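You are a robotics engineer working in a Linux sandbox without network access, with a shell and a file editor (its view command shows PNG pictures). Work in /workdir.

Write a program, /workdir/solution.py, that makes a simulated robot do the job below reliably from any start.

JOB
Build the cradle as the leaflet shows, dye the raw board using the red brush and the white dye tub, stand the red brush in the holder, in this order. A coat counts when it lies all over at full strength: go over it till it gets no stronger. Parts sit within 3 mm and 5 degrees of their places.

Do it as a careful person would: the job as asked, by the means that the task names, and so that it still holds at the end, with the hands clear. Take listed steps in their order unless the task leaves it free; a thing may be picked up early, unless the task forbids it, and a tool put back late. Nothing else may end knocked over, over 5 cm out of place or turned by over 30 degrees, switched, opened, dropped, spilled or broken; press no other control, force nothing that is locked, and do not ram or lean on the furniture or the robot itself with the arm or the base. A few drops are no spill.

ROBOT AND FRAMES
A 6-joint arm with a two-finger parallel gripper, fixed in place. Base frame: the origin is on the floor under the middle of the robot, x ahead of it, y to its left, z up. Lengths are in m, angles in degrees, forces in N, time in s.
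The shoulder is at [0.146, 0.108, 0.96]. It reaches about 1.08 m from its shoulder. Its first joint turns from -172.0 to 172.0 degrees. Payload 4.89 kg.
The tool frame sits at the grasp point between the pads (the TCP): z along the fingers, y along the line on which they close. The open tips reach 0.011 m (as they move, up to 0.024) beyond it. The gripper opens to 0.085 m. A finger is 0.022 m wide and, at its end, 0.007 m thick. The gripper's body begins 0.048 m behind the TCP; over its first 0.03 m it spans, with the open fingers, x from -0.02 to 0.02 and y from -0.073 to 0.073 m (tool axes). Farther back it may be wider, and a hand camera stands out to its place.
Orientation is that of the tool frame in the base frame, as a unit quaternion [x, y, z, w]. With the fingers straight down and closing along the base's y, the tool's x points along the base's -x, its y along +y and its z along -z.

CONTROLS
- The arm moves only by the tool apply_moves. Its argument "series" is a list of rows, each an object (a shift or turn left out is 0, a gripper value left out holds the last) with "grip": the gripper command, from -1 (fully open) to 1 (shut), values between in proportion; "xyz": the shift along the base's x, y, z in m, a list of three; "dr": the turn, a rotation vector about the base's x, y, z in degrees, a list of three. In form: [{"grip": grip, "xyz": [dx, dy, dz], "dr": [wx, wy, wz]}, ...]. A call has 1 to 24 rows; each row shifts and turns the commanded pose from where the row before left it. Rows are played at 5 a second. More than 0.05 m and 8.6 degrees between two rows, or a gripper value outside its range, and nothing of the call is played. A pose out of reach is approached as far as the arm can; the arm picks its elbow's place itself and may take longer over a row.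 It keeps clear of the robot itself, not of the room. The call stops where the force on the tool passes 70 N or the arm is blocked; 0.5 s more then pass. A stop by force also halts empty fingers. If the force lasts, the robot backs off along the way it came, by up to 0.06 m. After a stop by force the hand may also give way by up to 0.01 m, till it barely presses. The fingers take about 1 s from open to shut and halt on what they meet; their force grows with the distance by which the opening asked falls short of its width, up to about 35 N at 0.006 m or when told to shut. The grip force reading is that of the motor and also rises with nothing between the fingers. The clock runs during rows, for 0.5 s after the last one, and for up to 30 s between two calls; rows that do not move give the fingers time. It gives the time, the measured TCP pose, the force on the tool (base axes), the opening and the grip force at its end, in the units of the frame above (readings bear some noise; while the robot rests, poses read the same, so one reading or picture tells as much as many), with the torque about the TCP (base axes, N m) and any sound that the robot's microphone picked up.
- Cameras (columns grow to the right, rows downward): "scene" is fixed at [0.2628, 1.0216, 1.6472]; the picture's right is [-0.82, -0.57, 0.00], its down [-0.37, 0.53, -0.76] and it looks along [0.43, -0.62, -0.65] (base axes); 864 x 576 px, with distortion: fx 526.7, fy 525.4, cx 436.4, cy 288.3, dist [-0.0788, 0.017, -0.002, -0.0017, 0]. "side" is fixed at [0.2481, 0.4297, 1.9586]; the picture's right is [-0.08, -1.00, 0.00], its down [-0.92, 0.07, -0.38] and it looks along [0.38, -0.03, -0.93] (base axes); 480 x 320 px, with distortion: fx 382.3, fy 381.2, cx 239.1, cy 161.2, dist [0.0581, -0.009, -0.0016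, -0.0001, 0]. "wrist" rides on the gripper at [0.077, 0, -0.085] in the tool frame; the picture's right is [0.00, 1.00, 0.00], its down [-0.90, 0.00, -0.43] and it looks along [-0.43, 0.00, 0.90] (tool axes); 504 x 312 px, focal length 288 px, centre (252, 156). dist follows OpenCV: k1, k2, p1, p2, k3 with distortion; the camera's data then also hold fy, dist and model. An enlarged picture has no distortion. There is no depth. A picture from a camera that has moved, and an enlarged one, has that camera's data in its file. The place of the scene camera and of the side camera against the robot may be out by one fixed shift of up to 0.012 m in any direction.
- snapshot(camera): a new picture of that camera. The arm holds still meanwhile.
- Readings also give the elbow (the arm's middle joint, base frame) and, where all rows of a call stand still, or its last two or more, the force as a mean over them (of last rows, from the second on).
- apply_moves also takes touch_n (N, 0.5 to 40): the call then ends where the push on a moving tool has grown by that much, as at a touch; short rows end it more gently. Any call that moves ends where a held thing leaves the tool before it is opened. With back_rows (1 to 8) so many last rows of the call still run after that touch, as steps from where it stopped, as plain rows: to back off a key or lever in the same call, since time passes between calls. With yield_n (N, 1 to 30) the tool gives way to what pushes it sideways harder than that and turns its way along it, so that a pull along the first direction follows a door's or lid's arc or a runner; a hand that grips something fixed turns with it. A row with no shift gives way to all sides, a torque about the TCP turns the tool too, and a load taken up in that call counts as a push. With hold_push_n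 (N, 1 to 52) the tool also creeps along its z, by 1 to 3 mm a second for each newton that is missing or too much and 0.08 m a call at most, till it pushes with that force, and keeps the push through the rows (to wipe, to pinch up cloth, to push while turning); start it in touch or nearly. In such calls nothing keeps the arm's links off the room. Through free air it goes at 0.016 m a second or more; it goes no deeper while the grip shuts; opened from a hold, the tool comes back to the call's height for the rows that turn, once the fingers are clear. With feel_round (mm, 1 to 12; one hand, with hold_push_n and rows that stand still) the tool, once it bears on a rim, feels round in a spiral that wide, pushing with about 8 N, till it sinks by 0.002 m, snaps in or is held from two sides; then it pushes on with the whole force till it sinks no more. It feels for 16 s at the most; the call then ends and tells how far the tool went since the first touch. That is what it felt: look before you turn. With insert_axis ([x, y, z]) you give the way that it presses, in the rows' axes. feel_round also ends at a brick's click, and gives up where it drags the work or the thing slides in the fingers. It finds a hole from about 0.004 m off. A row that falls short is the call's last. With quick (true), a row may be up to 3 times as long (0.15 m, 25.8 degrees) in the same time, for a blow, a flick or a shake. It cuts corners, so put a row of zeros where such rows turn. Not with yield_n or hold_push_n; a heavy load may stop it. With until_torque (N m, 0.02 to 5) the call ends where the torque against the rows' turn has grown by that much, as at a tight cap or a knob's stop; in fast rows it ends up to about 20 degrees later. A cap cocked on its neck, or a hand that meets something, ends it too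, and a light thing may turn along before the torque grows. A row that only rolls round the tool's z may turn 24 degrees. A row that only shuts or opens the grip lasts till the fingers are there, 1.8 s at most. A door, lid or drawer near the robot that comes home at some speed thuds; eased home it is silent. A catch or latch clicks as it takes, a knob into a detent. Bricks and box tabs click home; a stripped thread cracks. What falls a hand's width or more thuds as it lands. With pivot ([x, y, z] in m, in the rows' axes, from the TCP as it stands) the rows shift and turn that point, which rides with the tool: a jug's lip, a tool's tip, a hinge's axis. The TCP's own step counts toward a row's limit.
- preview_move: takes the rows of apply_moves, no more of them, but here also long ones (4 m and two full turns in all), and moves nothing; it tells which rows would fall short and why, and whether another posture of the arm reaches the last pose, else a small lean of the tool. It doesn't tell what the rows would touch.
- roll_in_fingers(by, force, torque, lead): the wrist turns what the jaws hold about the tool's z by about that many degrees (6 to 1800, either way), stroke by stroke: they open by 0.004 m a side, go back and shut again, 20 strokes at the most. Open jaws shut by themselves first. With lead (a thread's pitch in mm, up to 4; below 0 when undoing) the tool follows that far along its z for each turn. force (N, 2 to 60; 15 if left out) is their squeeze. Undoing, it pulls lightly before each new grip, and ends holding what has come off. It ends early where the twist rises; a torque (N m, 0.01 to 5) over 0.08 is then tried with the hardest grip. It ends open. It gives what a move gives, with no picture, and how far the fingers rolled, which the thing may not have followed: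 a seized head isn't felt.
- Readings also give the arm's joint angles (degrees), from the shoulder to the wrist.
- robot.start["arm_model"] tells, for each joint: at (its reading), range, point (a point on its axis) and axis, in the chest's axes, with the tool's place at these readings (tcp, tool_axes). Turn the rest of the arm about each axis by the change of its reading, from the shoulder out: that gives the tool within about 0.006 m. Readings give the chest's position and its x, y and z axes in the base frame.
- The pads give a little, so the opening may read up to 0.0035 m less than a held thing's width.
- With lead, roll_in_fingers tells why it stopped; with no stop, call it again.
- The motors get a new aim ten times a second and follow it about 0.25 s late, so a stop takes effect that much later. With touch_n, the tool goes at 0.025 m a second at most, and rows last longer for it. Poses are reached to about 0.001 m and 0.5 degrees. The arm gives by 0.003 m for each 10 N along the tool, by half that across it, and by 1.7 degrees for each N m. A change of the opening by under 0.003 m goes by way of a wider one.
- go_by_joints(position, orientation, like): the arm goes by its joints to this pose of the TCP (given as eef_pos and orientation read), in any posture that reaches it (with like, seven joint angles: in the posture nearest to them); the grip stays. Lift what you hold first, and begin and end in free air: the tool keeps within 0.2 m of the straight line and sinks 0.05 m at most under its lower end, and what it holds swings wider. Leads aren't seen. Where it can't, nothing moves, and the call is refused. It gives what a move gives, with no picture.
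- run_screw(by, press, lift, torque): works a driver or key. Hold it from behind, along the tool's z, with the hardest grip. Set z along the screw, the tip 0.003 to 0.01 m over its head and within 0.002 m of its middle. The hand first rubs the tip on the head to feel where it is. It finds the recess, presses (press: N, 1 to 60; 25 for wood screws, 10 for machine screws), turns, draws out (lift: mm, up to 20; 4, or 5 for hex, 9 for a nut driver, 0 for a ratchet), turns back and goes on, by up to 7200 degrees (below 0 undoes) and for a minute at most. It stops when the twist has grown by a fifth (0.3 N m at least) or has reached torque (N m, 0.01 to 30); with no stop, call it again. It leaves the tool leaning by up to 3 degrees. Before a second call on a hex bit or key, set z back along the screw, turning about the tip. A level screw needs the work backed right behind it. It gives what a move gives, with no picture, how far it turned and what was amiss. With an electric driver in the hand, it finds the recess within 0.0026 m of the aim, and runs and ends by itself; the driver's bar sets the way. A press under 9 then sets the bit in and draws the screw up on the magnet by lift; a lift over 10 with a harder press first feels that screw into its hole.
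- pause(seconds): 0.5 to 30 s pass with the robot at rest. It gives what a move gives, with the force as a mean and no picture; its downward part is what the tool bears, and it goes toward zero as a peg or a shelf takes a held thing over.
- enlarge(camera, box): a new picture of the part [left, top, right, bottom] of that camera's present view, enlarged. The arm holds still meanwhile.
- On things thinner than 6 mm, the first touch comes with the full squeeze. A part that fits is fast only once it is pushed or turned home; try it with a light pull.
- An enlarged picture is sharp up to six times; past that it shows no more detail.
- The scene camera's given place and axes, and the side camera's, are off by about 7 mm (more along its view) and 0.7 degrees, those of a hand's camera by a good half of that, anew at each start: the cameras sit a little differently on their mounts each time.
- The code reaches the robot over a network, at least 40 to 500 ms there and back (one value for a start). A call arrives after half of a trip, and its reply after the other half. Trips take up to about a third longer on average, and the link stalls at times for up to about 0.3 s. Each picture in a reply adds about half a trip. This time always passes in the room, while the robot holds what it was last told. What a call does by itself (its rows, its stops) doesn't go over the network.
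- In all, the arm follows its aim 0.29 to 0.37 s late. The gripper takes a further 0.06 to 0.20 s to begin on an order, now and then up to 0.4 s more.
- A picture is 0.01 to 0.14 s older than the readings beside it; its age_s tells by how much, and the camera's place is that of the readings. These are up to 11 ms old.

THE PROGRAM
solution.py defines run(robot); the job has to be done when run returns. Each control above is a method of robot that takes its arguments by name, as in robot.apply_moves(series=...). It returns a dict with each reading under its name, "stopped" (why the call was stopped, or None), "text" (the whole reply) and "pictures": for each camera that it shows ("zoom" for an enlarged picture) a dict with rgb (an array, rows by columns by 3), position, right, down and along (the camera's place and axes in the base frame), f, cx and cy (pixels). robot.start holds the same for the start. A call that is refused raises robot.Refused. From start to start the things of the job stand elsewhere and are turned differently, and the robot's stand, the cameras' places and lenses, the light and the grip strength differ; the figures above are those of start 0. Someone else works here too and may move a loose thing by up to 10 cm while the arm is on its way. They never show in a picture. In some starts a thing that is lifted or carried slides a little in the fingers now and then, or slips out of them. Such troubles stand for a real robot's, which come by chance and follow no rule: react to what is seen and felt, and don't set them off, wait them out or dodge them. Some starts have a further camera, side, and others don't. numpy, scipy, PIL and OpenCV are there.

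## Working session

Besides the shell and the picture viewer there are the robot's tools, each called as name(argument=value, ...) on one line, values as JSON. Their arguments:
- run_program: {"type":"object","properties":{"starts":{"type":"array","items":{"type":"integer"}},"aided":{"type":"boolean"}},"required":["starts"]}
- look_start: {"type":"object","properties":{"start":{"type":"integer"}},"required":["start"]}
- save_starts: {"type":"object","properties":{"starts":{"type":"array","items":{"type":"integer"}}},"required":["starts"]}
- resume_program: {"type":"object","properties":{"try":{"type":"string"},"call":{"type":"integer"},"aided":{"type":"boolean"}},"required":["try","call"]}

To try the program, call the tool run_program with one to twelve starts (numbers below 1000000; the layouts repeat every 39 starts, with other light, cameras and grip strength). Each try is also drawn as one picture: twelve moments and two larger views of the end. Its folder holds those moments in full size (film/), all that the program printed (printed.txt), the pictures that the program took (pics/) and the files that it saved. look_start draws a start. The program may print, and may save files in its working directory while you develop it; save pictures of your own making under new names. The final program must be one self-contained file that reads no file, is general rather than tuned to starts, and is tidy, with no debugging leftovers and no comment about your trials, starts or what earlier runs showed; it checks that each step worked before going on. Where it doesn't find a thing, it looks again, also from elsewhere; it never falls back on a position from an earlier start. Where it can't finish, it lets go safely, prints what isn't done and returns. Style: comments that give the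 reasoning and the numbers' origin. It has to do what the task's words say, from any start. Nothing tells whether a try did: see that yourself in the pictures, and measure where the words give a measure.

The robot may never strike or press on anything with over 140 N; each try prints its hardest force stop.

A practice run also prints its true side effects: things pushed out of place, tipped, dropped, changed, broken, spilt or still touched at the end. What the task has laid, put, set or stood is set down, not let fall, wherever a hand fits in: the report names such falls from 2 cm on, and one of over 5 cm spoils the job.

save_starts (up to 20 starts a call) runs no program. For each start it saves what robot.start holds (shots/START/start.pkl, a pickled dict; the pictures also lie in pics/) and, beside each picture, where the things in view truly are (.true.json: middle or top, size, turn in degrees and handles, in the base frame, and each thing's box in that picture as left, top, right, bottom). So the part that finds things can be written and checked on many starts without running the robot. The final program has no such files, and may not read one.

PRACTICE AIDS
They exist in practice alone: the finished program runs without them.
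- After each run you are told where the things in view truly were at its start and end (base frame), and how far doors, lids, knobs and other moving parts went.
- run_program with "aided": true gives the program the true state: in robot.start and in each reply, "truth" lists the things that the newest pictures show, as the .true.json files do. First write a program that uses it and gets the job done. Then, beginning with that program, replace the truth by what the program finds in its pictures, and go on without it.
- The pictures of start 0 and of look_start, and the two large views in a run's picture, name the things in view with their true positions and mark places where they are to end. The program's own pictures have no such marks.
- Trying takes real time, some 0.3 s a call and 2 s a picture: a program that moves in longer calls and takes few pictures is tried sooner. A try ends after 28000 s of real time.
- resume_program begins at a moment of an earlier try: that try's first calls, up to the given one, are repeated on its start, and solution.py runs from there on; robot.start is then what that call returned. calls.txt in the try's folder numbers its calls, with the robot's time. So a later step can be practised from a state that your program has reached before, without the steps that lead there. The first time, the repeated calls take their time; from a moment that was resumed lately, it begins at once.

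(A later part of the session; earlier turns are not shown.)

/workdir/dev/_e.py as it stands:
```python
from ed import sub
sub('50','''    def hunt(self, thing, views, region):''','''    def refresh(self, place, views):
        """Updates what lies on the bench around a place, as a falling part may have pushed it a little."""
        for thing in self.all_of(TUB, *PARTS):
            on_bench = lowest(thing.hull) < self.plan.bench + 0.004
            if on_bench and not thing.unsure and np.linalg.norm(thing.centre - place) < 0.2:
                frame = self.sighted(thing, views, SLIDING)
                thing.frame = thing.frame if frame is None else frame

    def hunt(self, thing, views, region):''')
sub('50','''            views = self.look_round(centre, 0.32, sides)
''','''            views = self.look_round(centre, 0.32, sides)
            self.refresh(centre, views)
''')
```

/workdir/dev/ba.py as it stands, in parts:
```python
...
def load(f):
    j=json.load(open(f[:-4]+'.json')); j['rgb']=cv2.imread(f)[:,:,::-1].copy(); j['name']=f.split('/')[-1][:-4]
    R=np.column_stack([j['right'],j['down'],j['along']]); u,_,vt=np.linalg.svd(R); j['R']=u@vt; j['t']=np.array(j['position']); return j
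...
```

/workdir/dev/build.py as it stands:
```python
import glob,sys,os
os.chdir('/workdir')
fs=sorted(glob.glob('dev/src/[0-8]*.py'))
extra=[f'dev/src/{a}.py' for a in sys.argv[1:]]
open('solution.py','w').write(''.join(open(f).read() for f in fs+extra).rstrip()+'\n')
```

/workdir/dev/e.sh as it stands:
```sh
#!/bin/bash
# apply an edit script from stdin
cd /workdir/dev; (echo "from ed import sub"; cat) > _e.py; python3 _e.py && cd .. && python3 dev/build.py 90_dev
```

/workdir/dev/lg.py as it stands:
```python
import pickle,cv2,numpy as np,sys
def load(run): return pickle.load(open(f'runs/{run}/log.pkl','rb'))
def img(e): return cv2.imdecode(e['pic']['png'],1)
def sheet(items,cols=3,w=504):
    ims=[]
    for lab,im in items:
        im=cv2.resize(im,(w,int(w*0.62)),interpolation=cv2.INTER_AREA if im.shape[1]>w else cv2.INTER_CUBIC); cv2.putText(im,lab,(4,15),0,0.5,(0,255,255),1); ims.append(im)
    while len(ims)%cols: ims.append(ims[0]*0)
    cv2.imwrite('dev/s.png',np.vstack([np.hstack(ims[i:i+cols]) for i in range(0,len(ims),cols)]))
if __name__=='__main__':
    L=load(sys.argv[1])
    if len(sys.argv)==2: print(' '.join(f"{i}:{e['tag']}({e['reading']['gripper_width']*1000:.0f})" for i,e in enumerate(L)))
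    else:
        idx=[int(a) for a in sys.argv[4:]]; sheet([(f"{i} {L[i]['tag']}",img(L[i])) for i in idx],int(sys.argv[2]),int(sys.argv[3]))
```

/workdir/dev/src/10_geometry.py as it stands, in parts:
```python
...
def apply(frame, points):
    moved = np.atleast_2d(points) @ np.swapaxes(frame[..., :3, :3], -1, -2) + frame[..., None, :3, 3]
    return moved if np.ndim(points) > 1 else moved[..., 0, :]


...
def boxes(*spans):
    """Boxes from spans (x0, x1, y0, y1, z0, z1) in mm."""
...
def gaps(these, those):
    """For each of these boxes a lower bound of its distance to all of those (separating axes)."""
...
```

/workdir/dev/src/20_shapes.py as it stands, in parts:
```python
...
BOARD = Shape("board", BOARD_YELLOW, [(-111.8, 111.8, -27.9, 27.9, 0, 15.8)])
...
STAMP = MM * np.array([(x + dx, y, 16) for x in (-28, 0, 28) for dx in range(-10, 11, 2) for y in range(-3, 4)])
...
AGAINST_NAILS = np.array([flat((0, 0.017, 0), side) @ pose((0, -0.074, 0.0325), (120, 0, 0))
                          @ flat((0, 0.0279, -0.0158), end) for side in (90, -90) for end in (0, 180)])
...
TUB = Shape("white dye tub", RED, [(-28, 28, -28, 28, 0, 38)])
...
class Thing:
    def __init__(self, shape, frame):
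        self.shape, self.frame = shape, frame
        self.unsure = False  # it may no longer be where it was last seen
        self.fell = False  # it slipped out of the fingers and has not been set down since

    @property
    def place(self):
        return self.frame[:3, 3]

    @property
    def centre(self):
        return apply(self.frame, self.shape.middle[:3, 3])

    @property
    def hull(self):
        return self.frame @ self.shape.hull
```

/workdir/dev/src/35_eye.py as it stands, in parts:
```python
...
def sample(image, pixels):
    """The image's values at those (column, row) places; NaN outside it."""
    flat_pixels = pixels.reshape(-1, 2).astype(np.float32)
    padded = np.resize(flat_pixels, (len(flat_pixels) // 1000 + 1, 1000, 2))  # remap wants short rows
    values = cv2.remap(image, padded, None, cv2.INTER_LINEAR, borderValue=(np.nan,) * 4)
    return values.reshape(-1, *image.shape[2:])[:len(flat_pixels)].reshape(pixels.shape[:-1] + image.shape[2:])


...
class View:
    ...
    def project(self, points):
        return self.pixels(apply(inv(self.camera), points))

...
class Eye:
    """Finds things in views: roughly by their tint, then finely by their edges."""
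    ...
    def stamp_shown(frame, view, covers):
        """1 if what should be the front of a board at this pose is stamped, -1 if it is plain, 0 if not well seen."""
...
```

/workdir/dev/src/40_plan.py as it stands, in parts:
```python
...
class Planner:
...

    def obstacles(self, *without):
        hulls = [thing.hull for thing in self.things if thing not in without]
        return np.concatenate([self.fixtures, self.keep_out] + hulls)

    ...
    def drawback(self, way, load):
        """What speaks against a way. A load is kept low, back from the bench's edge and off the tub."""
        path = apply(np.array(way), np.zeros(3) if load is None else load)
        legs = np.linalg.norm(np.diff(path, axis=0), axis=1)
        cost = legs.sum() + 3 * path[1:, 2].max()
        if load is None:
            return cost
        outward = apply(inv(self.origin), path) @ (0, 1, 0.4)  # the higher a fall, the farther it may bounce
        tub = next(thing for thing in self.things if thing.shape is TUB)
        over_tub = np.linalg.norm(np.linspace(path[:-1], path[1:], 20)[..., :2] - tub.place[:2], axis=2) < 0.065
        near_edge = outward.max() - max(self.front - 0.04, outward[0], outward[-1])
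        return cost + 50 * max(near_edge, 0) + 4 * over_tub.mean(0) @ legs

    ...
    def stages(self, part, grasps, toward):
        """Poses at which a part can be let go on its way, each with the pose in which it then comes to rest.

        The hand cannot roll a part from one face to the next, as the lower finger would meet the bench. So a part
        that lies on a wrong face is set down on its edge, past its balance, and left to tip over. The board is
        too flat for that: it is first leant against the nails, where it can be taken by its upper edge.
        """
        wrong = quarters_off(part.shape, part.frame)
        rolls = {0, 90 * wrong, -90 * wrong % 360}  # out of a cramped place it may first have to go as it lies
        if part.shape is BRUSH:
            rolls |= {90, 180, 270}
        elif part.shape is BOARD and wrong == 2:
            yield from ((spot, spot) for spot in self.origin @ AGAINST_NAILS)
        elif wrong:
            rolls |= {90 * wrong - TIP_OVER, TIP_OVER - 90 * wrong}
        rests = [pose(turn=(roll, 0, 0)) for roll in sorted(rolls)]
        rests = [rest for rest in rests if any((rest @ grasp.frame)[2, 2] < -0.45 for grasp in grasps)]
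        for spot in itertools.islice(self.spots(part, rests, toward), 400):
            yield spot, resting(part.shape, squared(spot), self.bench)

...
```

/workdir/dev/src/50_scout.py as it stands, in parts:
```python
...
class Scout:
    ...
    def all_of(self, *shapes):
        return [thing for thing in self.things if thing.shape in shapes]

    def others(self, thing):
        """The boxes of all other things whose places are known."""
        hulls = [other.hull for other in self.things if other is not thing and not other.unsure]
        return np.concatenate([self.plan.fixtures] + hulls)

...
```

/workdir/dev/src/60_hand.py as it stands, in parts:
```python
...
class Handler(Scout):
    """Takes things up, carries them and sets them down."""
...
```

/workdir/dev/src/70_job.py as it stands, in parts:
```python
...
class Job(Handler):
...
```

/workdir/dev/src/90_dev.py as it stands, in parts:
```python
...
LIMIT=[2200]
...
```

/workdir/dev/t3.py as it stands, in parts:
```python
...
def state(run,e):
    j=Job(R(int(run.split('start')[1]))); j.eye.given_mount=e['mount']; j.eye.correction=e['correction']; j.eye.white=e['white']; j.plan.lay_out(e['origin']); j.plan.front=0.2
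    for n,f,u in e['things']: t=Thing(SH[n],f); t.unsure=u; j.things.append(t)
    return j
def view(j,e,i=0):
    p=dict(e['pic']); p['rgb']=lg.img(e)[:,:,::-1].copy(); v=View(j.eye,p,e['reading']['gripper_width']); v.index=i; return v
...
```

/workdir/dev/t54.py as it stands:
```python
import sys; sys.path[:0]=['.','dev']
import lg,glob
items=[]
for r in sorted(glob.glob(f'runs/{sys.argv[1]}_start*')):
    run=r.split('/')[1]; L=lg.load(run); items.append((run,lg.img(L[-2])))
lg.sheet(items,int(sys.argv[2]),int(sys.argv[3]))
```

```bash
cd /workdir && sed -i 's/^i=31/i=31; S.LOG.append(L[32])/' dev/t55.py && python3 dev/t55.py | tail -12
```

```text
[38. 58. 62.] [0.21 0.24 0.32] [-1.35 -0.78 -0.02]
   sight #33/3 q0.86 white dye tub err [ 1.3 -0.6 -0.9]
[0.76128173 0.2654379  0.7991426 ] 0.08676028251647949
0 False 3.274550676345825
1.497865965846266 err [ 1.  -0.9 -1. ] yaw -0.5 tilt 90/88 3.307992458343506
1.5677753101548775 err [ 1.  -0.9 -1. ] yaw -0.5 tilt 90/88 3.3129794597625732
[0, 0, 0, 0, 0, 0] [-9.95431655e-01  9.54768075e-02 -2.26467335e-17]
   staged 4.4 [-110.  125.   17.]
4.3848275421100125 [[-1.05241665e-04 -7.98635506e-01  6.01815020e-01  7.81534948e-01]
 [ 9.99999994e-01 -8.40497305e-05  6.33360148e-05  7.96825185e-02]
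 [ 0.00000000e+00  6.01815023e-01  7.98635510e-01  8.15933242e-01]
 [ 0.00000000e+00  0.00000000e+00  0.00000000e+00  1.00000000e+00]]
```

```bash
cd /workdir && dev/e.sh <<'EOF'
sub('20','np.arange(0, 360, 45)) @ boxes((40, 44, -18, 18, 0, 56))','np.arange(0, 360, 30)) @ boxes((40, 44, -12, 12, 0, 56))')
EOF
cat > dev/src/96_turn.py <<'EOF'
# test: the stamp is read the wrong way till the board has been turned over once; then it has to be turned back
LIMIT[0]=2000
_LIE=[True]; _ss=Eye.stamp_shown
def _dev_stamp(f,v,c):
    r=_ss(f,v,c); return -r if _LIE[0] else r
Eye.stamp_shown=staticmethod(_dev_stamp)
_deliver=Handler.deliver
def _turn_deliver(self,goal):
    if self.held.shape is BOARD and self.arm.opening<0.03: _LIE[0]=False
    return _deliver(self,goal)
Handler.deliver=_turn_deliver
Job.dye=lambda s:setattr(s,'coated',True)
EOF
python3 dev/build.py 90_dev 96_turn
```

```text
(no output)
```

run_program(starts=[5,12,14,19,28,33], aided=true)

```text
start 5: the program ran to its end; ended at 860 s after 399 calls; force stops 0; side effects: none; picture: runs/065_start5/film.png
truly, at the start (base frame, m): notched bearer middle [0.699, 0.462, 0.812], turned -95.0 degrees; short nail bar middle [0.731, -0.079, 0.818], turned 178.0 degrees; notched bearer middle [0.759, 0.496, 0.812], turned 94.0 degrees; short nail bar middle [0.812, -0.266, 0.818], turned 70.0 degrees; raw board middle [0.723, 0.136, 0.808], turned -97.0 degrees; red brush middle [0.878, -0.165, 0.886], turned -90.0 degrees; white dye tub middle [0.866, -0.069, 0.828], turned 91.0 degrees; holder top [0.878, -0.165, 0.804], turned -90.0 degrees
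truly, at the end (base frame, m): notched bearer middle [0.897, 0.14, 0.821], turned -90.0 degrees; short nail bar middle [0.856, 0.235, 0.838], turned -90.0 degrees; notched bearer middle [0.813, 0.14, 0.821], turned 90.0 degrees; short nail bar middle [0.855, 0.045, 0.838], turned -90.0 degrees; raw board middle [0.855, 0.14, 0.864], turned -90.0 degrees; red brush middle [0.878, -0.165, 0.886], turned -90.0 degrees; white dye tub middle [0.866, -0.069, 0.828], turned 91.0 degrees; holder top [0.878, -0.165, 0.804], turned -90.0 degrees
Done: cradle built, board dyed, brush in its holder. | setbacks 2

start 12: the program ran to its end; ended at 2180 s after 1458 calls; force stops 0; side effects: none; picture: runs/065_start12/film.png
truly, at the start (base frame, m): notched bearer middle [0.754, 0.478, 0.812], turned -97.0 degrees; short nail bar middle [0.747, -0.188, 0.818], turned 10.0 degrees; notched bearer middle [0.815, 0.481, 0.812], turned -87.0 degrees; short nail bar middle [0.846, -0.145, 0.818], turned -142.0 degrees; raw board middle [0.78, 0.075, 0.808], turned -69.0 degrees; red brush middle [0.928, -0.115, 0.886], turned -90.0 degrees; white dye tub middle [0.768, 0.265, 0.828], turned 169.0 degrees; holder top [0.928, -0.115, 0.804], turned -90.0 degrees
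truly, at the end (base frame, m): notched bearer middle [0.947, 0.189, 0.821], turned -90.0 degrees; short nail bar middle [0.906, 0.285, 0.838], turned -90.0 degrees; notched bearer middle [0.863, 0.189, 0.821], turned -90.0 degrees; short nail bar middle [0.905, 0.094, 0.838], turned -90.0 degrees; raw board middle [0.787, 0.08, 0.808], turned 90.0 degrees; red brush middle [0.928, -0.115, 0.886], turned -90.0 degrees; white dye tub middle [0.765, 0.266, 0.828], turned 170.0 degrees; dyed maple slat middle [1.06, -0.195, 0.828], turned -90.0 degrees
KeyboardInterrupt: dev time limit | setbacks 11

start 14: the program ran to its end; ended at 693 s after 373 calls; force stops 0; side effects: none; picture: runs/065_start14/film.png
truly, at the start (base frame, m): notched bearer middle [0.7, 0.588, 0.812], turned 85.0 degrees; short nail bar middle [0.767, -0.106, 0.818], turned -153.0 degrees; notched bearer middle [0.76, 0.592, 0.812], turned -92.0 degrees; short nail bar middle [0.731, 0.105, 0.818], turned 17.0 degrees; raw board middle [0.724, 0.311, 0.808], turned -85.0 degrees; red brush middle [0.878, -0.015, 0.886], turned -90.0 degrees; white dye tub middle [0.844, 0.099, 0.828], turned -178.0 degrees
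truly, at the end (base frame, m): notched bearer middle [0.897, 0.29, 0.821], turned 90.0 degrees; short nail bar middle [0.855, 0.386, 0.838], turned -90.0 degrees; notched bearer middle [0.813, 0.29, 0.821], turned -90.0 degrees; short nail bar middle [0.855, 0.195, 0.838], turned -91.0 degrees; raw board middle [0.855, 0.29, 0.864], turned -90.0 degrees; red brush middle [0.878, -0.015, 0.886], turned -90.0 degrees; white dye tub middle [0.844, 0.099, 0.828], turned -178.0 degrees; holder top [0.878, -0.015, 0.804], turned -90.0 degrees
Done: cradle built, board dyed, brush in its holder. | setbacks 1

start 19: the program ran to its end; ended at 666 s after 352 calls; force stops 0; side effects: none; picture: runs/065_start19/film.png
truly, at the start (base frame, m): notched bearer middle [0.749, 0.517, 0.812], turned -85.0 degrees; short nail bar middle [0.756, -0.009, 0.818], turned -31.0 degrees; notched bearer middle [0.813, 0.526, 0.812], turned -93.0 degrees; short nail bar middle [0.842, -0.016, 0.818], turned -3.0 degrees; raw board middle [0.764, 0.248, 0.808], turned -87.0 degrees; red brush middle [0.928, -0.065, 0.886], turned -90.0 degrees; white dye tub middle [0.942, 0.038, 0.828], turned -6.0 degrees; holder top [0.928, -0.065, 0.804], turned -90.0 degrees
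truly, at the end (base frame, m): notched bearer middle [0.947, 0.24, 0.821], turned -90.0 degrees; short nail bar middle [0.905, 0.335, 0.838], turned -90.0 degrees; notched bearer middle [0.863, 0.24, 0.821], turned -90.0 degrees; short nail bar middle [0.906, 0.145, 0.838], turned -90.0 degrees; raw board middle [0.905, 0.24, 0.864], turned -90.0 degrees; red brush middle [0.928, -0.065, 0.886], turned -90.0 degrees; white dye tub middle [0.942, 0.038, 0.828], turned -6.0 degrees; holder top [0.928, -0.065, 0.804], turned -90.0 degrees
Done: cradle built, board dyed, brush in its holder. | setbacks 1

start 28: the program ran to its end; ended at 647 s after 364 calls; force stops 0; side effects: none; picture: runs/065_start28/film.png
truly, at the start (base frame, m): notched bearer middle [0.653, 0.501, 0.812], turned -90.0 degrees; short nail bar middle [0.647, -0.068, 0.818], turned 4.0 degrees; notched bearer middle [0.713, 0.521, 0.812], turned -88.0 degrees; short nail bar middle [0.717, -0.074, 0.818], turned -4.0 degrees; raw board middle [0.68, 0.164, 0.808], turned -89.0 degrees; red brush middle [0.828, -0.115, 0.886], turned -90.0 degrees; white dye tub middle [0.839, -0.015, 0.828], turned -32.0 degrees; holder top [0.828, -0.115, 0.804], turned -90.0 degrees
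truly, at the end (base frame, m): notched bearer middle [0.847, 0.19, 0.821], turned -90.0 degrees; short nail bar middle [0.805, 0.095, 0.838], turned -90.0 degrees; notched bearer middle [0.763, 0.19, 0.821], turned -90.0 degrees; short nail bar middle [0.805, 0.285, 0.838], turned -90.0 degrees; raw board middle [0.804, 0.189, 0.864], turned -90.0 degrees; red brush middle [0.828, -0.115, 0.886], turned -90.0 degrees; white dye tub middle [0.839, -0.015, 0.828], turned -32.0 degrees; holder top [0.828, -0.115, 0.804], turned -90.0 degrees
Done: cradle built, board dyed, brush in its holder. | setbacks 1

start 33: the program ran to its end; ended at 927 s after 466 calls; force stops 0; side effects: none; picture: runs/065_start33/film.png
truly, at the start (base frame, m): notched bearer middle [0.711, 0.472, 0.812], turned -88.0 degrees; short nail bar middle [0.698, -0.101, 0.818], turned -3.0 degrees; notched bearer middle [0.786, 0.48, 0.812], turned 87.0 degrees; short nail bar middle [0.799, -0.033, 0.818], turned -53.0 degrees; raw board middle [0.714, 0.21, 0.808], turned -91.0 degrees; red brush middle [0.878, -0.115, 0.886], turned -90.0 degrees; white dye tub middle [0.811, -0.203, 0.828], turned 149.0 degrees; holder top [0.878, -0.115, 0.804], turned -90.0 degrees
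truly, at the end (base frame, m): notched bearer middle [0.897, 0.19, 0.821], turned -90.0 degrees; short nail bar middle [0.855, 0.095, 0.838], turned -90.0 degrees; notched bearer middle [0.813, 0.19, 0.821], turned 90.0 degrees; short nail bar middle [0.855, 0.285, 0.838], turned -90.0 degrees; raw board middle [0.855, 0.19, 0.864], turned 90.0 degrees; red brush middle [0.878, -0.115, 0.886], turned -90.0 degrees; white dye tub middle [0.811, -0.203, 0.828], turned 149.0 degrees; holder top [0.878, -0.115, 0.804], turned -90.0 degrees
Done: cradle built, board dyed, brush in its holder. | setbacks 2
```

```bash
cd /workdir && for s in 5 12 14 33; do echo == $s; sed -n '/take board/,$p' runs/065_start$s/log.txt | grep -E "found|take|staged|seat|Setback|felt" | cut -c1-110 | head -32; done; python3 dev/t54.py 065 3 400
```

```text
== 5
take board t=356.2 cost 0.5 roll 0 w 0.056 at [-0.  0. 22.] z [ 0.  0. -1.]
Setback: the board lies otherwise than was planned for
   staged 3.7 [74. 17. 65.]
take board t=370.0 cost 3.7 roll 0 w 0.056 at [-15.  -0.  -8.] z [ 0.01  0.09 -1.  ]
Setback: it slipped out of the fingers
   found q0.06 [0.726 0.135 0.817] board err [ 1.6 -1.3  0.7] yaw 0.6 tilt 179/0
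   staged 3.6 [74. 17. 65.]
take board t=432.1 cost 3.6 roll 0 w 0.056 at [-15.  -0.  -8.] z [-0.01 -0.07 -1.  ]
   seat True left 0.7 F [-0.05  0.91  5.54]
   found q0.40 [0.842 0.215 0.864] board err [ 2.   0.  -1.2] yaw -0.2 tilt 124/55
   staged 5.0 [ 40. 125.  17.]
take board t=525.2 cost 5.0 roll 0 w 0.016 at [-34. -38.   8.] z [ 0.42 -0.5  -0.76]
   seat True left 2.2 F [-1.72 -1.18  2.64]
   found q0.86 [0.729 0.181 0.815] board err [ 1.3  0.6 -1. ] yaw -0.3 tilt 180/180
   staged 4.1 [74. 17. 65.]
take board t=607.0 cost 4.1 roll 0 w 0.056 at [-15.  -0.  -8.] z [-0.   -0.09 -1.  ]
   seat True left 0.3 F [0.26 0.85 1.84]
   found q0.30 [0.841 0.215 0.864] board err [ 1.7  0.1 -1.7] yaw -0.2 tilt 126/127
   staged 5.3 [ 40. 125.  17.]
take board t=695.0 cost 5.3 roll 0 w 0.016 at [-46. -38.   8.] z [ 0.26 -0.57 -0.78]
   seat True left 3.3 F [-2.28 -1.48  5.73]
   found q0.82 [0.73  0.181 0.799] board err [ 1.5 -0.3 -0.2] yaw -0.1
take board t=775.9 cost 0.5 roll 0 w 0.056 at [-0.  0. 22.] z [-0.  0. -1.]
   seat True left -0.6 F [ 1.33 -0.93  2.35]
== 12
take board t=369.6 cost 0.6 roll 0 w 0.056 at [ 1.  0. 23.] z [ 0.03 -0.08 -1.  ]
Setback: the board lies otherwise than was planned for
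   staged 4.4 [74. 17. 65.]
take board t=383.7 cost 4.4 roll 0 w 0.056 at [-15.  -0.  -8.] z [-0.03  0.08 -1.  ]
   felt False at [-3.1 -0.5 -1.9] in 46s F [-0.3  0.5  3.7]
   seat False left 22.6 F [-0.3  0.5  3.7]
   felt False at [-3.  -0.5 -1.8] in 45s F [0.2 0.6 0.4]
   seat False left 23.1 F [0.2 0.6 0.4]
Setback: the board would not go into its place
   found q0.90 [0.788 0.081 0.815] board err [ 0.8 -0.3 -1. ] yaw 0.0 tilt 180/0
   staged 5.6 [74. 17. 65.]
take board t=575.2 cost 5.6 roll 0 w 0.056 at [-15.  -0.  -8.] z [ 0.   -0.09 -1.  ]
   felt False at [-2.4 -0.1 -1.4] in 40s F [-0.5  0.4  1.1]
   seat False left 22.1 F [-0.5  0.4  1.1]
   felt False at [-3.1  0.1 -1.3] in 43s F [0.  0.1 1.6]
   seat False left 23.3 F [0.  0.1 1.6]
Setback: the board would not go into its place
   found q0.87 [0.788 0.079 0.815] board err [ 1.4 -0.5 -1. ] yaw 0.2 tilt 180/0
   staged 5.5 [74. 17. 65.]
take board t=774.6 cost 5.5 roll 0 w 0.056 at [-15.  -0.  -8.] z [-0.    0.09 -1.  ]
   felt False at [-2.8 -1.  -1.1] in 53s F [-0.9  1.2  2.6]
   seat False left 22.8 F [-0.9  1.2  2.6]
   felt False at [-3.1 -0.  -1.6] in 44s F [0.3 0.7 1.4]
   seat False left 22.5 F [0.3 0.7 1.4]
Setback: the board would not go into its place
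   found q0.88 [0.787 0.08  0.815] board err [ 0.9  0.4 -1. ] yaw 0.3 tilt 180/0
   staged 5.3 [74. 17. 65.]
take board t=972.5 cost 5.3 roll 0 w 0.056 at [-15.  -0.  -8.] z [ 0.    0.09 -1.  ]
   felt False at [-3.5 -0.1 -1.7] in 47s F [0.  0.4 0.3]
   seat False left 23.5 F [0.  0.4 0.3]
   felt False at [-3.3 -0.9 -1.9] in 44s F [-0.2  0.7  2. ]
   seat False left 22.5 F [-0.2  0.7  2. ]
== 14
take board t=280.4 cost 0.5 roll 0 w 0.056 at [-0.  0. 22.] z [ 0. -0. -1.]
Setback: the board lies otherwise than was planned for
   staged 3.7 [74. 17. 65.]
take board t=292.8 cost 3.7 roll 0 w 0.056 at [-15.  -0.  -8.] z [ 0.01 -0.09 -1.  ]
   seat True left -0.1 F [ 1.31 -0.77  2.28]
   found q0.55 [0.836 0.366 0.864] board err [ 0.2  1.2 -1.4] yaw 0.1 tilt 124/55
   staged 4.8 [ 40. 125.  17.]
take board t=377.2 cost 4.8 roll 0 w 0.016 at [-34. -38.   8.] z [ 0.43 -0.5  -0.75]
   seat True left 0.8 F [-0.67 -1.06  2.63]
   found q0.90 [0.727 0.332 0.816] board 
   staged 4.1 [74. 17. 65.]
take board t=461.5 cost 4.1 roll 0 w 0.056 at [-15.  -0.  -8.] z [-0.   -0.09 -1.  ]
   seat True left -0.6 F [ 1.06 -0.43  3.95]
   found q0.39 [0.837 0.366 0.864] board err [-0.4  1.1 -1.8] yaw -0.2 tilt 126/127
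   staged 5.3 [ 40. 125.  17.]
take board t=541.2 cost 5.3 roll 0 w 0.016 at [-46. -38.   8.] z [ 0.26 -0.57 -0.78]
   seat True left 4.1 F [-0.47  2.11  3.83]
   found q0.92 [0.737 0.333 0.8  ] board err [0.5 1.9 0.1] yaw 0.4
take board t=612.8 cost 1.0 roll 0 w 0.056 at [ 1.  0. 23.] z [ 0.01 -0.09 -1.  ]
   seat True left -0.4 F [-0.7  -0.24  3.8 ]
== 33
take board t=327.0 cost 0.5 roll 0 w 0.056 at [-0.  0. 22.] z [ 0.  0. -1.]
Setback: the board lies otherwise than was planned for
   staged 3.6 [74. 17. 65.]
take board t=339.8 cost 3.6 roll 0 w 0.056 at [-15.  -0.  -8.] z [ 0.    0.09 -1.  ]
   seat True left 0.5 F [0.13 0.18 2.83]
   found q0.22 [0.839 0.264 0.865] board err [ 0.6 -0.5 -0.7] yaw -0.2 tilt 121/59
   staged 4.5 [ 40. 125.  17.]
take board t=425.1 cost 4.5 roll 0 w 0.016 at [-33. -38.   8.] z [ 0.34 -0.48 -0.81]
   seat True left 2.3 F [-2.28 -1.06  4.75]
   found q0.28 [0.728 0.23  0.818] board 
   staged 3.6 [74. 17. 65.]
take board t=509.2 cost 3.6 roll 0 w 0.056 at [-15.  -0.  -8.] z [ 0.05 -0.09 -0.99]
   seat True left 1.0 F [-0.57  0.9   1.77]
   found q0.33 [0.839 0.264 0.864] board err [ 0.2  0.2 -1.2] yaw -0.4 tilt 136/134
   staged 5.8 [74. 17. 65.]
take board t=603.7 cost 5.8 roll 0 w 0.056 at [15. -0. -8.] z [-0.08  0.7  -0.71]
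   seat True left -0.1 F [-1.2   1.01  3.01]
   found q0.46 [0.839 0.262 0.863] board err [ 0.7 -0.1 -0.8] yaw -0.2 tilt 143/141
   staged 5.2 [74. 17. 65.]
take board t=675.3 cost 5.2 roll 0 w 0.056 at [15. -0. -8.] z [-0.09  0.6  -0.79]
   seat True left -0.5 F [-0.57  0.    2.21]
   found q0.82 [0.838 0.265 0.865] board err [ 0.6  0.1 -0.9] yaw -0.0 tilt 122/123
   staged 4.6 [ 40. 125.  17.]
take board t=750.7 cost 4.6 roll 0 w 0.016 at [-33. -38.   8.] z [ 0.34 -0.5  -0.79]
   seat True left 1.0 F [-1.06 -0.52  3.46]
   found q0.74 [0.728 0.229 0.8  ] board err [ 0.8 -0.5  0.4] yaw -0.1
take board t=835.4 cost 0.5 roll 0 w 0.056 at [-0.  0. 22.] z [-0. -0. -1.]
Setback: the board lies otherwise than was planned for
take board t=856.8 cost 0.6 roll 0 w 0.056 at [ 2.  0. 24.] z [ 0.    0.17 -0.98]
   seat True left -0.4 F [-0.29  0.09  3.73]
```

View /workdir/dev/s.png

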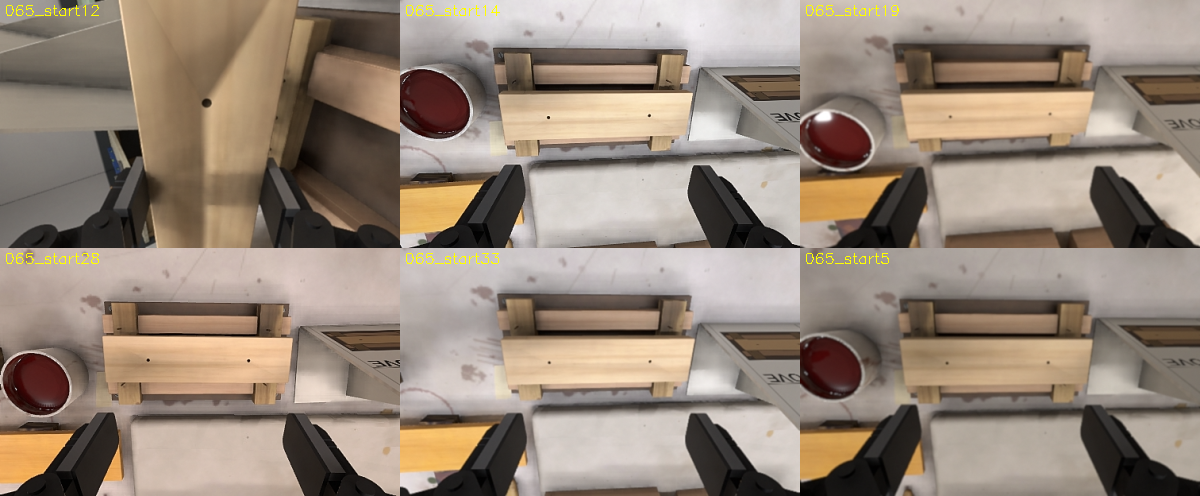

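```bash
cd /workdir && dev/e.sh <<'EOF'
sub('40','''        tub = next(thing for thing in self.things if thing.shape is TUB)
        over_tub = np.linalg.norm(np.linspace(path[:-1], path[1:], 20)[..., :2] - tub.place[:2], axis=2) < 0.065
''','''        over_tub = np.linalg.norm(np.linspace(path[:-1], path[1:], 20)[..., :2] - self.tub.place[:2], axis=2) < 0.065
''')
sub('40','''    def obstacles(self, *without):''','''    @property
    def tub(self):
        return next(thing for thing in self.things if thing.shape is TUB)

    def obstacles(self, *without):''')
sub('40','''            yield from ((spot, spot) for spot in self.origin @ AGAINST_NAILS)
''','''            spots = self.origin @ AGAINST_NAILS  # there it juts out over the plate's front, where the tub may stand
            yield from ((spot, spot) for spot in spots if gaps(spot @ BOARD.hull, self.tub.hull).min() > 0.005)
''')
EOF
cat dev/drop.sh; cat dev/src/96_drop.py; cat dev/mm.sh; cat dev/t50.py
```

```text
#!/bin/bash
cd /workdir; python3 dev/build.py 90_dev 96_drop; sed -i "s/__MODE__/$1/; s/__SEED__/${2:-0}/" solution.py; python3 -c "import solution"
# test: things are let go of in mid-carry, to practise recovery
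LIMIT[0]=1500
MODE=__MODE__
_D=dict(n=0,rng=None,last=-99)
_follow=Arm.follow; _travel=Scout.travel
def _drop_travel(self,end):
    if _D['rng'] is None: _D['rng']=np.random.default_rng(int(self.arm.robot.start['pictures']['wrist']['rgb'].sum())+__SEED__)
    rng=_D['rng']; h=self.held
    if h and _D['n']<MODE['most'] and rng.random()<MODE['brush' if h.shape is BRUSH else 'part'] and self.arm.reading['clock']<MODE.get('until',1100):
        load=(inv(self.grasp)@h.shape.middle)[:3,3]; path=self.plan.route(end,self.moving(),self.plan.obstacles(h),load); arm=self.arm
        if np.linalg.norm(end[:3,3]-arm.tool[:3,3])>0.06:
            _D['n']+=1; k=int(rng.integers(1,len(path))); 
            if k>6: arm.follow(path[:k-5]); path=path[k-5:k]
            else: path=path[:k]
            st=[arm.tool]+arm.line(arm.tool,path[0],0.048)+list(path[1:])
            rows=[{"xyz":(b[:3,3]-a[:3,3]).tolist(),"dr":turn_of(b@inv(a)).tolist()} for a,b in zip(st,st[1:])]
            rows[-1]['grip']=float(np.clip(1-2*(arm.opening+0.012)/WIDE_OPEN,-1,1)); arm.last=arm.tool
            arm.reading=arm.robot.apply_moves(series=rows+[{},{}]); F=arm.tool@inv(self.grasp)
            print('DROP',h.shape.name,(apply(inv(self.plan.origin),(F@h.shape.middle)[:3,3])*1000).round(),'t',arm.reading['clock'])
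            arm.reading=arm.robot.apply_moves(series=[{'grip':1.0}]); arm.reading=arm.robot.pause(seconds=1)
            if arm.opening<arm.holding-0.006:
                arm.holding=0; raise Lost('it slipped out of the fingers')
            print('   caught again',arm.opening)
    return _travel(self,end)
Scout.travel=_drop_travel
if MODE.get('nodye'): Job.dye=lambda s:setattr(s,'coated',True)
if MODE.get('quick'):
    def _quick_paint(self,board,lane):
        self.travel(self.upright_at(apply(board.frame,(0,lane,BOARD.size[2]+0.02)))@self.grasp); self.measure_hold()
    Job.paint=_quick_paint; DYED=-1; NO_STRONGER=9
    _dye=Job.dye
    def _more(self):
        _dye(self); self.coated=_D['n']>=MODE['most'] or len(self.shades)>3
    Job.dye=_more
#!/bin/bash
cd /workdir; export OMP_NUM_THREADS=1
timeout 560 python3 -W ignore dev/mk.py $1 0 1 2 3 4 5 6 7 8 9 10 11 > dev/o1.txt 2>&1 &
timeout 560 python3 -W ignore dev/mk.py $1 12 13 14 15 16 17 18 19 20 21 22 23 24 > dev/o2.txt 2>&1; wait; cat dev/o1.txt dev/o2.txt | sed 's/earer //g; s/l bar //g; s/board //; s/brush //; s/ r0//g'
# montage of the board's top in the last pictures of a batch; plate centre from the layout's holder
import sys,glob,json,cv2,numpy as np
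sys.path.insert(0,'dev')
from t39 import tops
def centre(n):
    for f in glob.glob(f'shots/{n%39}/pics/*.true.json'):
        T=json.load(open(f)); T=T if isinstance(T,list) else T.get('things',T)
        for t in T:
            if t['name']=='holder':
                p=t.get('top') or t.get('centre') or t.get('middle'); return p[0]-0.0228,p[1]+0.305
ims=[tops(r[5:],centre(int(r.split('start')[1])),2)[:,:500] for r in sorted(glob.glob(f'runs/{sys.argv[1]}_start*'))]
while len(ims)%3: ims.append(0*ims[0])
cv2.imwrite('dev/s.png',np.vstack([np.hstack(ims[i:i+3]) for i in range(0,len(ims),3)]))
```

```bash
cd /workdir && python3 dev/build.py 90_dev 96_board
```

```text
(no output)
```

run_program(starts=[12,51], aided=true)

```text
start 12: the program ran to its end; ended at 504 s after 285 calls; force stops 0; side effects: none; picture: runs/066_start12/film.png
truly, at the start (base frame, m): notched bearer middle [0.754, 0.478, 0.812], turned -97.0 degrees; short nail bar middle [0.747, -0.188, 0.818], turned 10.0 degrees; notched bearer middle [0.815, 0.481, 0.812], turned -87.0 degrees; short nail bar middle [0.846, -0.145, 0.818], turned -142.0 degrees; raw board middle [0.78, 0.075, 0.808], turned -69.0 degrees; red brush middle [0.928, -0.115, 0.886], turned -90.0 degrees; white dye tub middle [0.768, 0.265, 0.828], turned 169.0 degrees; holder top [0.928, -0.115, 0.804], turned -90.0 degrees
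truly, at the end (base frame, m): notched bearer middle [0.947, 0.19, 0.821], turned -90.0 degrees; short nail bar middle [0.905, 0.095, 0.838], turned -90.0 degrees; notched bearer middle [0.863, 0.19, 0.821], turned -90.0 degrees; short nail bar middle [0.906, 0.285, 0.838], turned -90.0 degrees; raw board middle [0.905, 0.19, 0.864], turned 90.0 degrees; red brush middle [0.928, -0.115, 0.886], turned -90.0 degrees; white dye tub middle [0.761, 0.266, 0.828], turned 167.0 degrees; holder top [0.928, -0.115, 0.804], turned -90.0 degrees
Done: cradle built, board dyed, brush in its holder. | setbacks 1

start 51: the program ran to its end; ended at 499 s after 273 calls; force stops 0; side effects: none; picture: runs/066_start51/film.png
truly, at the start (base frame, m): notched bearer middle [0.754, 0.478, 0.812], turned -97.0 degrees; short nail bar middle [0.748, -0.188, 0.818], turned 10.0 degrees; notched bearer middle [0.815, 0.482, 0.812], turned -87.0 degrees; short nail bar middle [0.846, -0.145, 0.818], turned -142.0 degrees; raw board middle [0.78, 0.075, 0.808], turned -69.0 degrees; red brush middle [0.928, -0.115, 0.886], turned -90.0 degrees; white dye tub middle [0.768, 0.265, 0.828], turned 169.0 degrees; holder top [0.928, -0.115, 0.804], turned -90.0 degrees
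truly, at the end (base frame, m): notched bearer middle [0.947, 0.19, 0.821], turned -90.0 degrees; short nail bar middle [0.905, 0.095, 0.838], turned -90.0 degrees; notched bearer middle [0.863, 0.19, 0.821], turned -90.0 degrees; short nail bar middle [0.906, 0.284, 0.838], turned -90.0 degrees; raw board middle [0.905, 0.19, 0.864], turned -90.0 degrees; red brush middle [0.928, -0.115, 0.886], turned -90.0 degrees; white dye tub middle [0.765, 0.266, 0.828], turned 169.0 degrees; holder top [0.928, -0.115, 0.804], turned -90.0 degrees
Done: cradle built, board dyed, brush in its holder. | setbacks 3
```

```bash
cd /workdir && for s in 12 51; do echo == $s; sed -n '/take board/,$p' runs/066_start$s/log.txt | grep -E "found|take|staged|seat|Setback|felt" | cut -c1-110 | head -32; done; python3 dev/t54.py 066 2 400
```

```text
== 12
take board t=285.1 cost 0.6 roll 0 w 0.056 at [ 1.  0. 23.] z [ 0.03 -0.08 -1.  ]
Setback: it slipped out of the fingers
   found q0.84 [0.816 0.195 0.827] board err [ 1.6  0.3 -0.7] yaw 0.4 tilt 90/90
   staged 4.1 [-110.  125.   17.]
take board t=353.9 cost 4.1 roll 0 w 0.016 at [ -0. -36.   8.] z [ 0.  0. -1.]
   seat True left 2.8 F [-0.77 -1.62  6.39]
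   found q0.89 [0.782 0.079 0.799] board err [ 0.8  0.1 -0.3] yaw 0.3
take board t=429.6 cost 0.5 roll 0 w 0.056 at [ 1.  0. 23.] z [ 0.    0.09 -1.  ]
   seat True left -1.2 F [ 0.62 -0.04  1.74]
== 51
take board t=354.0 cost 0.6 roll 0 w 0.056 at [ 1.  0. 23.] z [ 0.03 -0.08 -1.  ]
Setback: it slipped out of the fingers
   found q0.26 [0.831 0.191 0.832] board err [ 0.5 -0.1 -0. ] yaw -0.4 tilt 45/43
take board t=413.5 cost 3.5 roll 0 w 0.056 at [-14.   0.  22.] z [ 0.7  -0.01 -0.71]
   seat True left -0.1 F [ 0.52 -1.22  4.11]
```

View /workdir/dev/s.png

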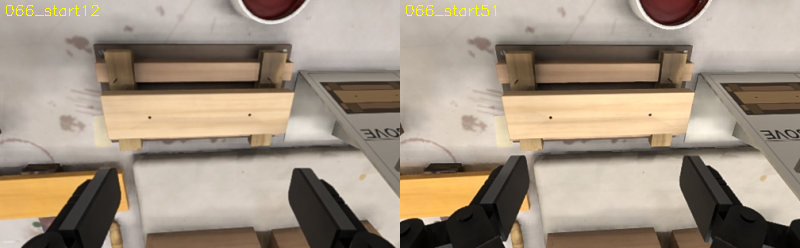

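```bash
cd /workdir && python3 dev/build.py 90_dev && cat > dev/t56.py <<'EOF'
import sys,glob,os; sys.path[:0]=['.','dev']
from t3 import *
out=[]
for r in sorted(glob.glob('runs/0[345][0-9]_start*'))[int(sys.argv[1])::2]:
    run=r[5:]
    if not os.path.exists(r+'/log.pkl'): continue
    try: L=lg.load(run)
    except Exception: continue
    txt=open(r+'/log.txt').read() if os.path.exists(r+'/log.txt') else ''
    for i,e in enumerate(L):
        if e.get('tag')!='inspect' or 'origin' not in e: continue
        j=state(run,e); b=j.all_of(BOARD)[0]; v=view(j,e)
        l,m,rr=sample(v.lines,v.project(apply(b.frame,STAMP))).reshape(3,-1).mean(1)
        print(run,i,'dyed' if 'coat #' in txt else 'raw',round(float(m-max(l,rr)),4),j.eye.stamp_shown(b.frame,v,j.others(b)))
EOF
export OMP_NUM_THREADS=1; (python3 dev/t56.py 0 > dev/o1.txt 2>&1 & python3 dev/t56.py 1 > dev/o2.txt 2>&1; wait); cat dev/o1.txt dev/o2.txt | grep -c dyed;  cat dev/o1.txt dev/o2.txt | grep -c raw; cat dev/o1.txt dev/o2.txt | grep -v nan | sort -k4 -g | tail -24; tail -2 dev/o1.txt
```

```text
134
38
059_start1037 56 dyed -0.0006 -1.0
032_start87 56 raw -0.0005 -1.0
041_start283 56 dyed -0.0005 -1.0
045_start23 69 raw -0.0005 -1.0
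054_start1004 56 dyed -0.0005 -1.0
041_start357 60 dyed -0.0004 -1.0
032_start79 80 raw -0.0003 -1.0
032_start86 61 raw -0.0003 -1.0
032_start92 60 raw -0.0003 -1.0
045_start6 81 raw -0.0003 -1.0
046_start452 60 dyed -0.0003 -1.0
059_start1020 55 dyed -0.0003 -1.0
045_start5 70 raw -0.0002 -1.0
046_start438 58 dyed -0.0002 -1.0
047_start473 70 dyed -0.0002 -1.0
059_start1035 60 dyed -0.0 -1.0
045_start19 69 raw 0.0002 -1.0
043_start280 176 dyed 0.0003 -1.0
045_start5 69 raw 0.0003 -1.0
046_start449 55 dyed 0.0003 -1.0
059_start1034 60 dyed 0.0003 -1.0
047_start478 91 dyed 0.0006 -1.0
041_start283 55 dyed 0.0008 -1.0
059_start1039 58 dyed 0.0009 -1.0
059_start1039 58 dyed 0.0009 -1.0
059_start1039 59 dyed -0.0013 -1.0
```

```bash
cd /workdir && python3 dev/build.py && awk 'length>120' solution.py; grep -n -i -E "truth|debug|LOG\b|trial|earlier run" solution.py | head; python3 -m pyflakes solution.py 2>&1 | head; cp solution.py dev/solution_067.py; cp -r dev/src dev/src_bak_067; wc -l solution.py
```

```text
403:    """log(R / G), log(G / B) and log lightness: a colour cast only shifts them."""
404:    logs = np.log(cv2.GaussianBlur(rgb.astype(np.float32), (0, 0), 0.8) + 4)
551:        logs = np.log(0.1 + 0.9 * np.array([sample(view.likeness(tint), view.project(points)) for view in views]))
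1634:# The coat is read as log(G / B), since red clips in a bright picture, in 8 patches a lane of 9 points each.
python3.13: No module named pyflakes
1890 solution.py
```

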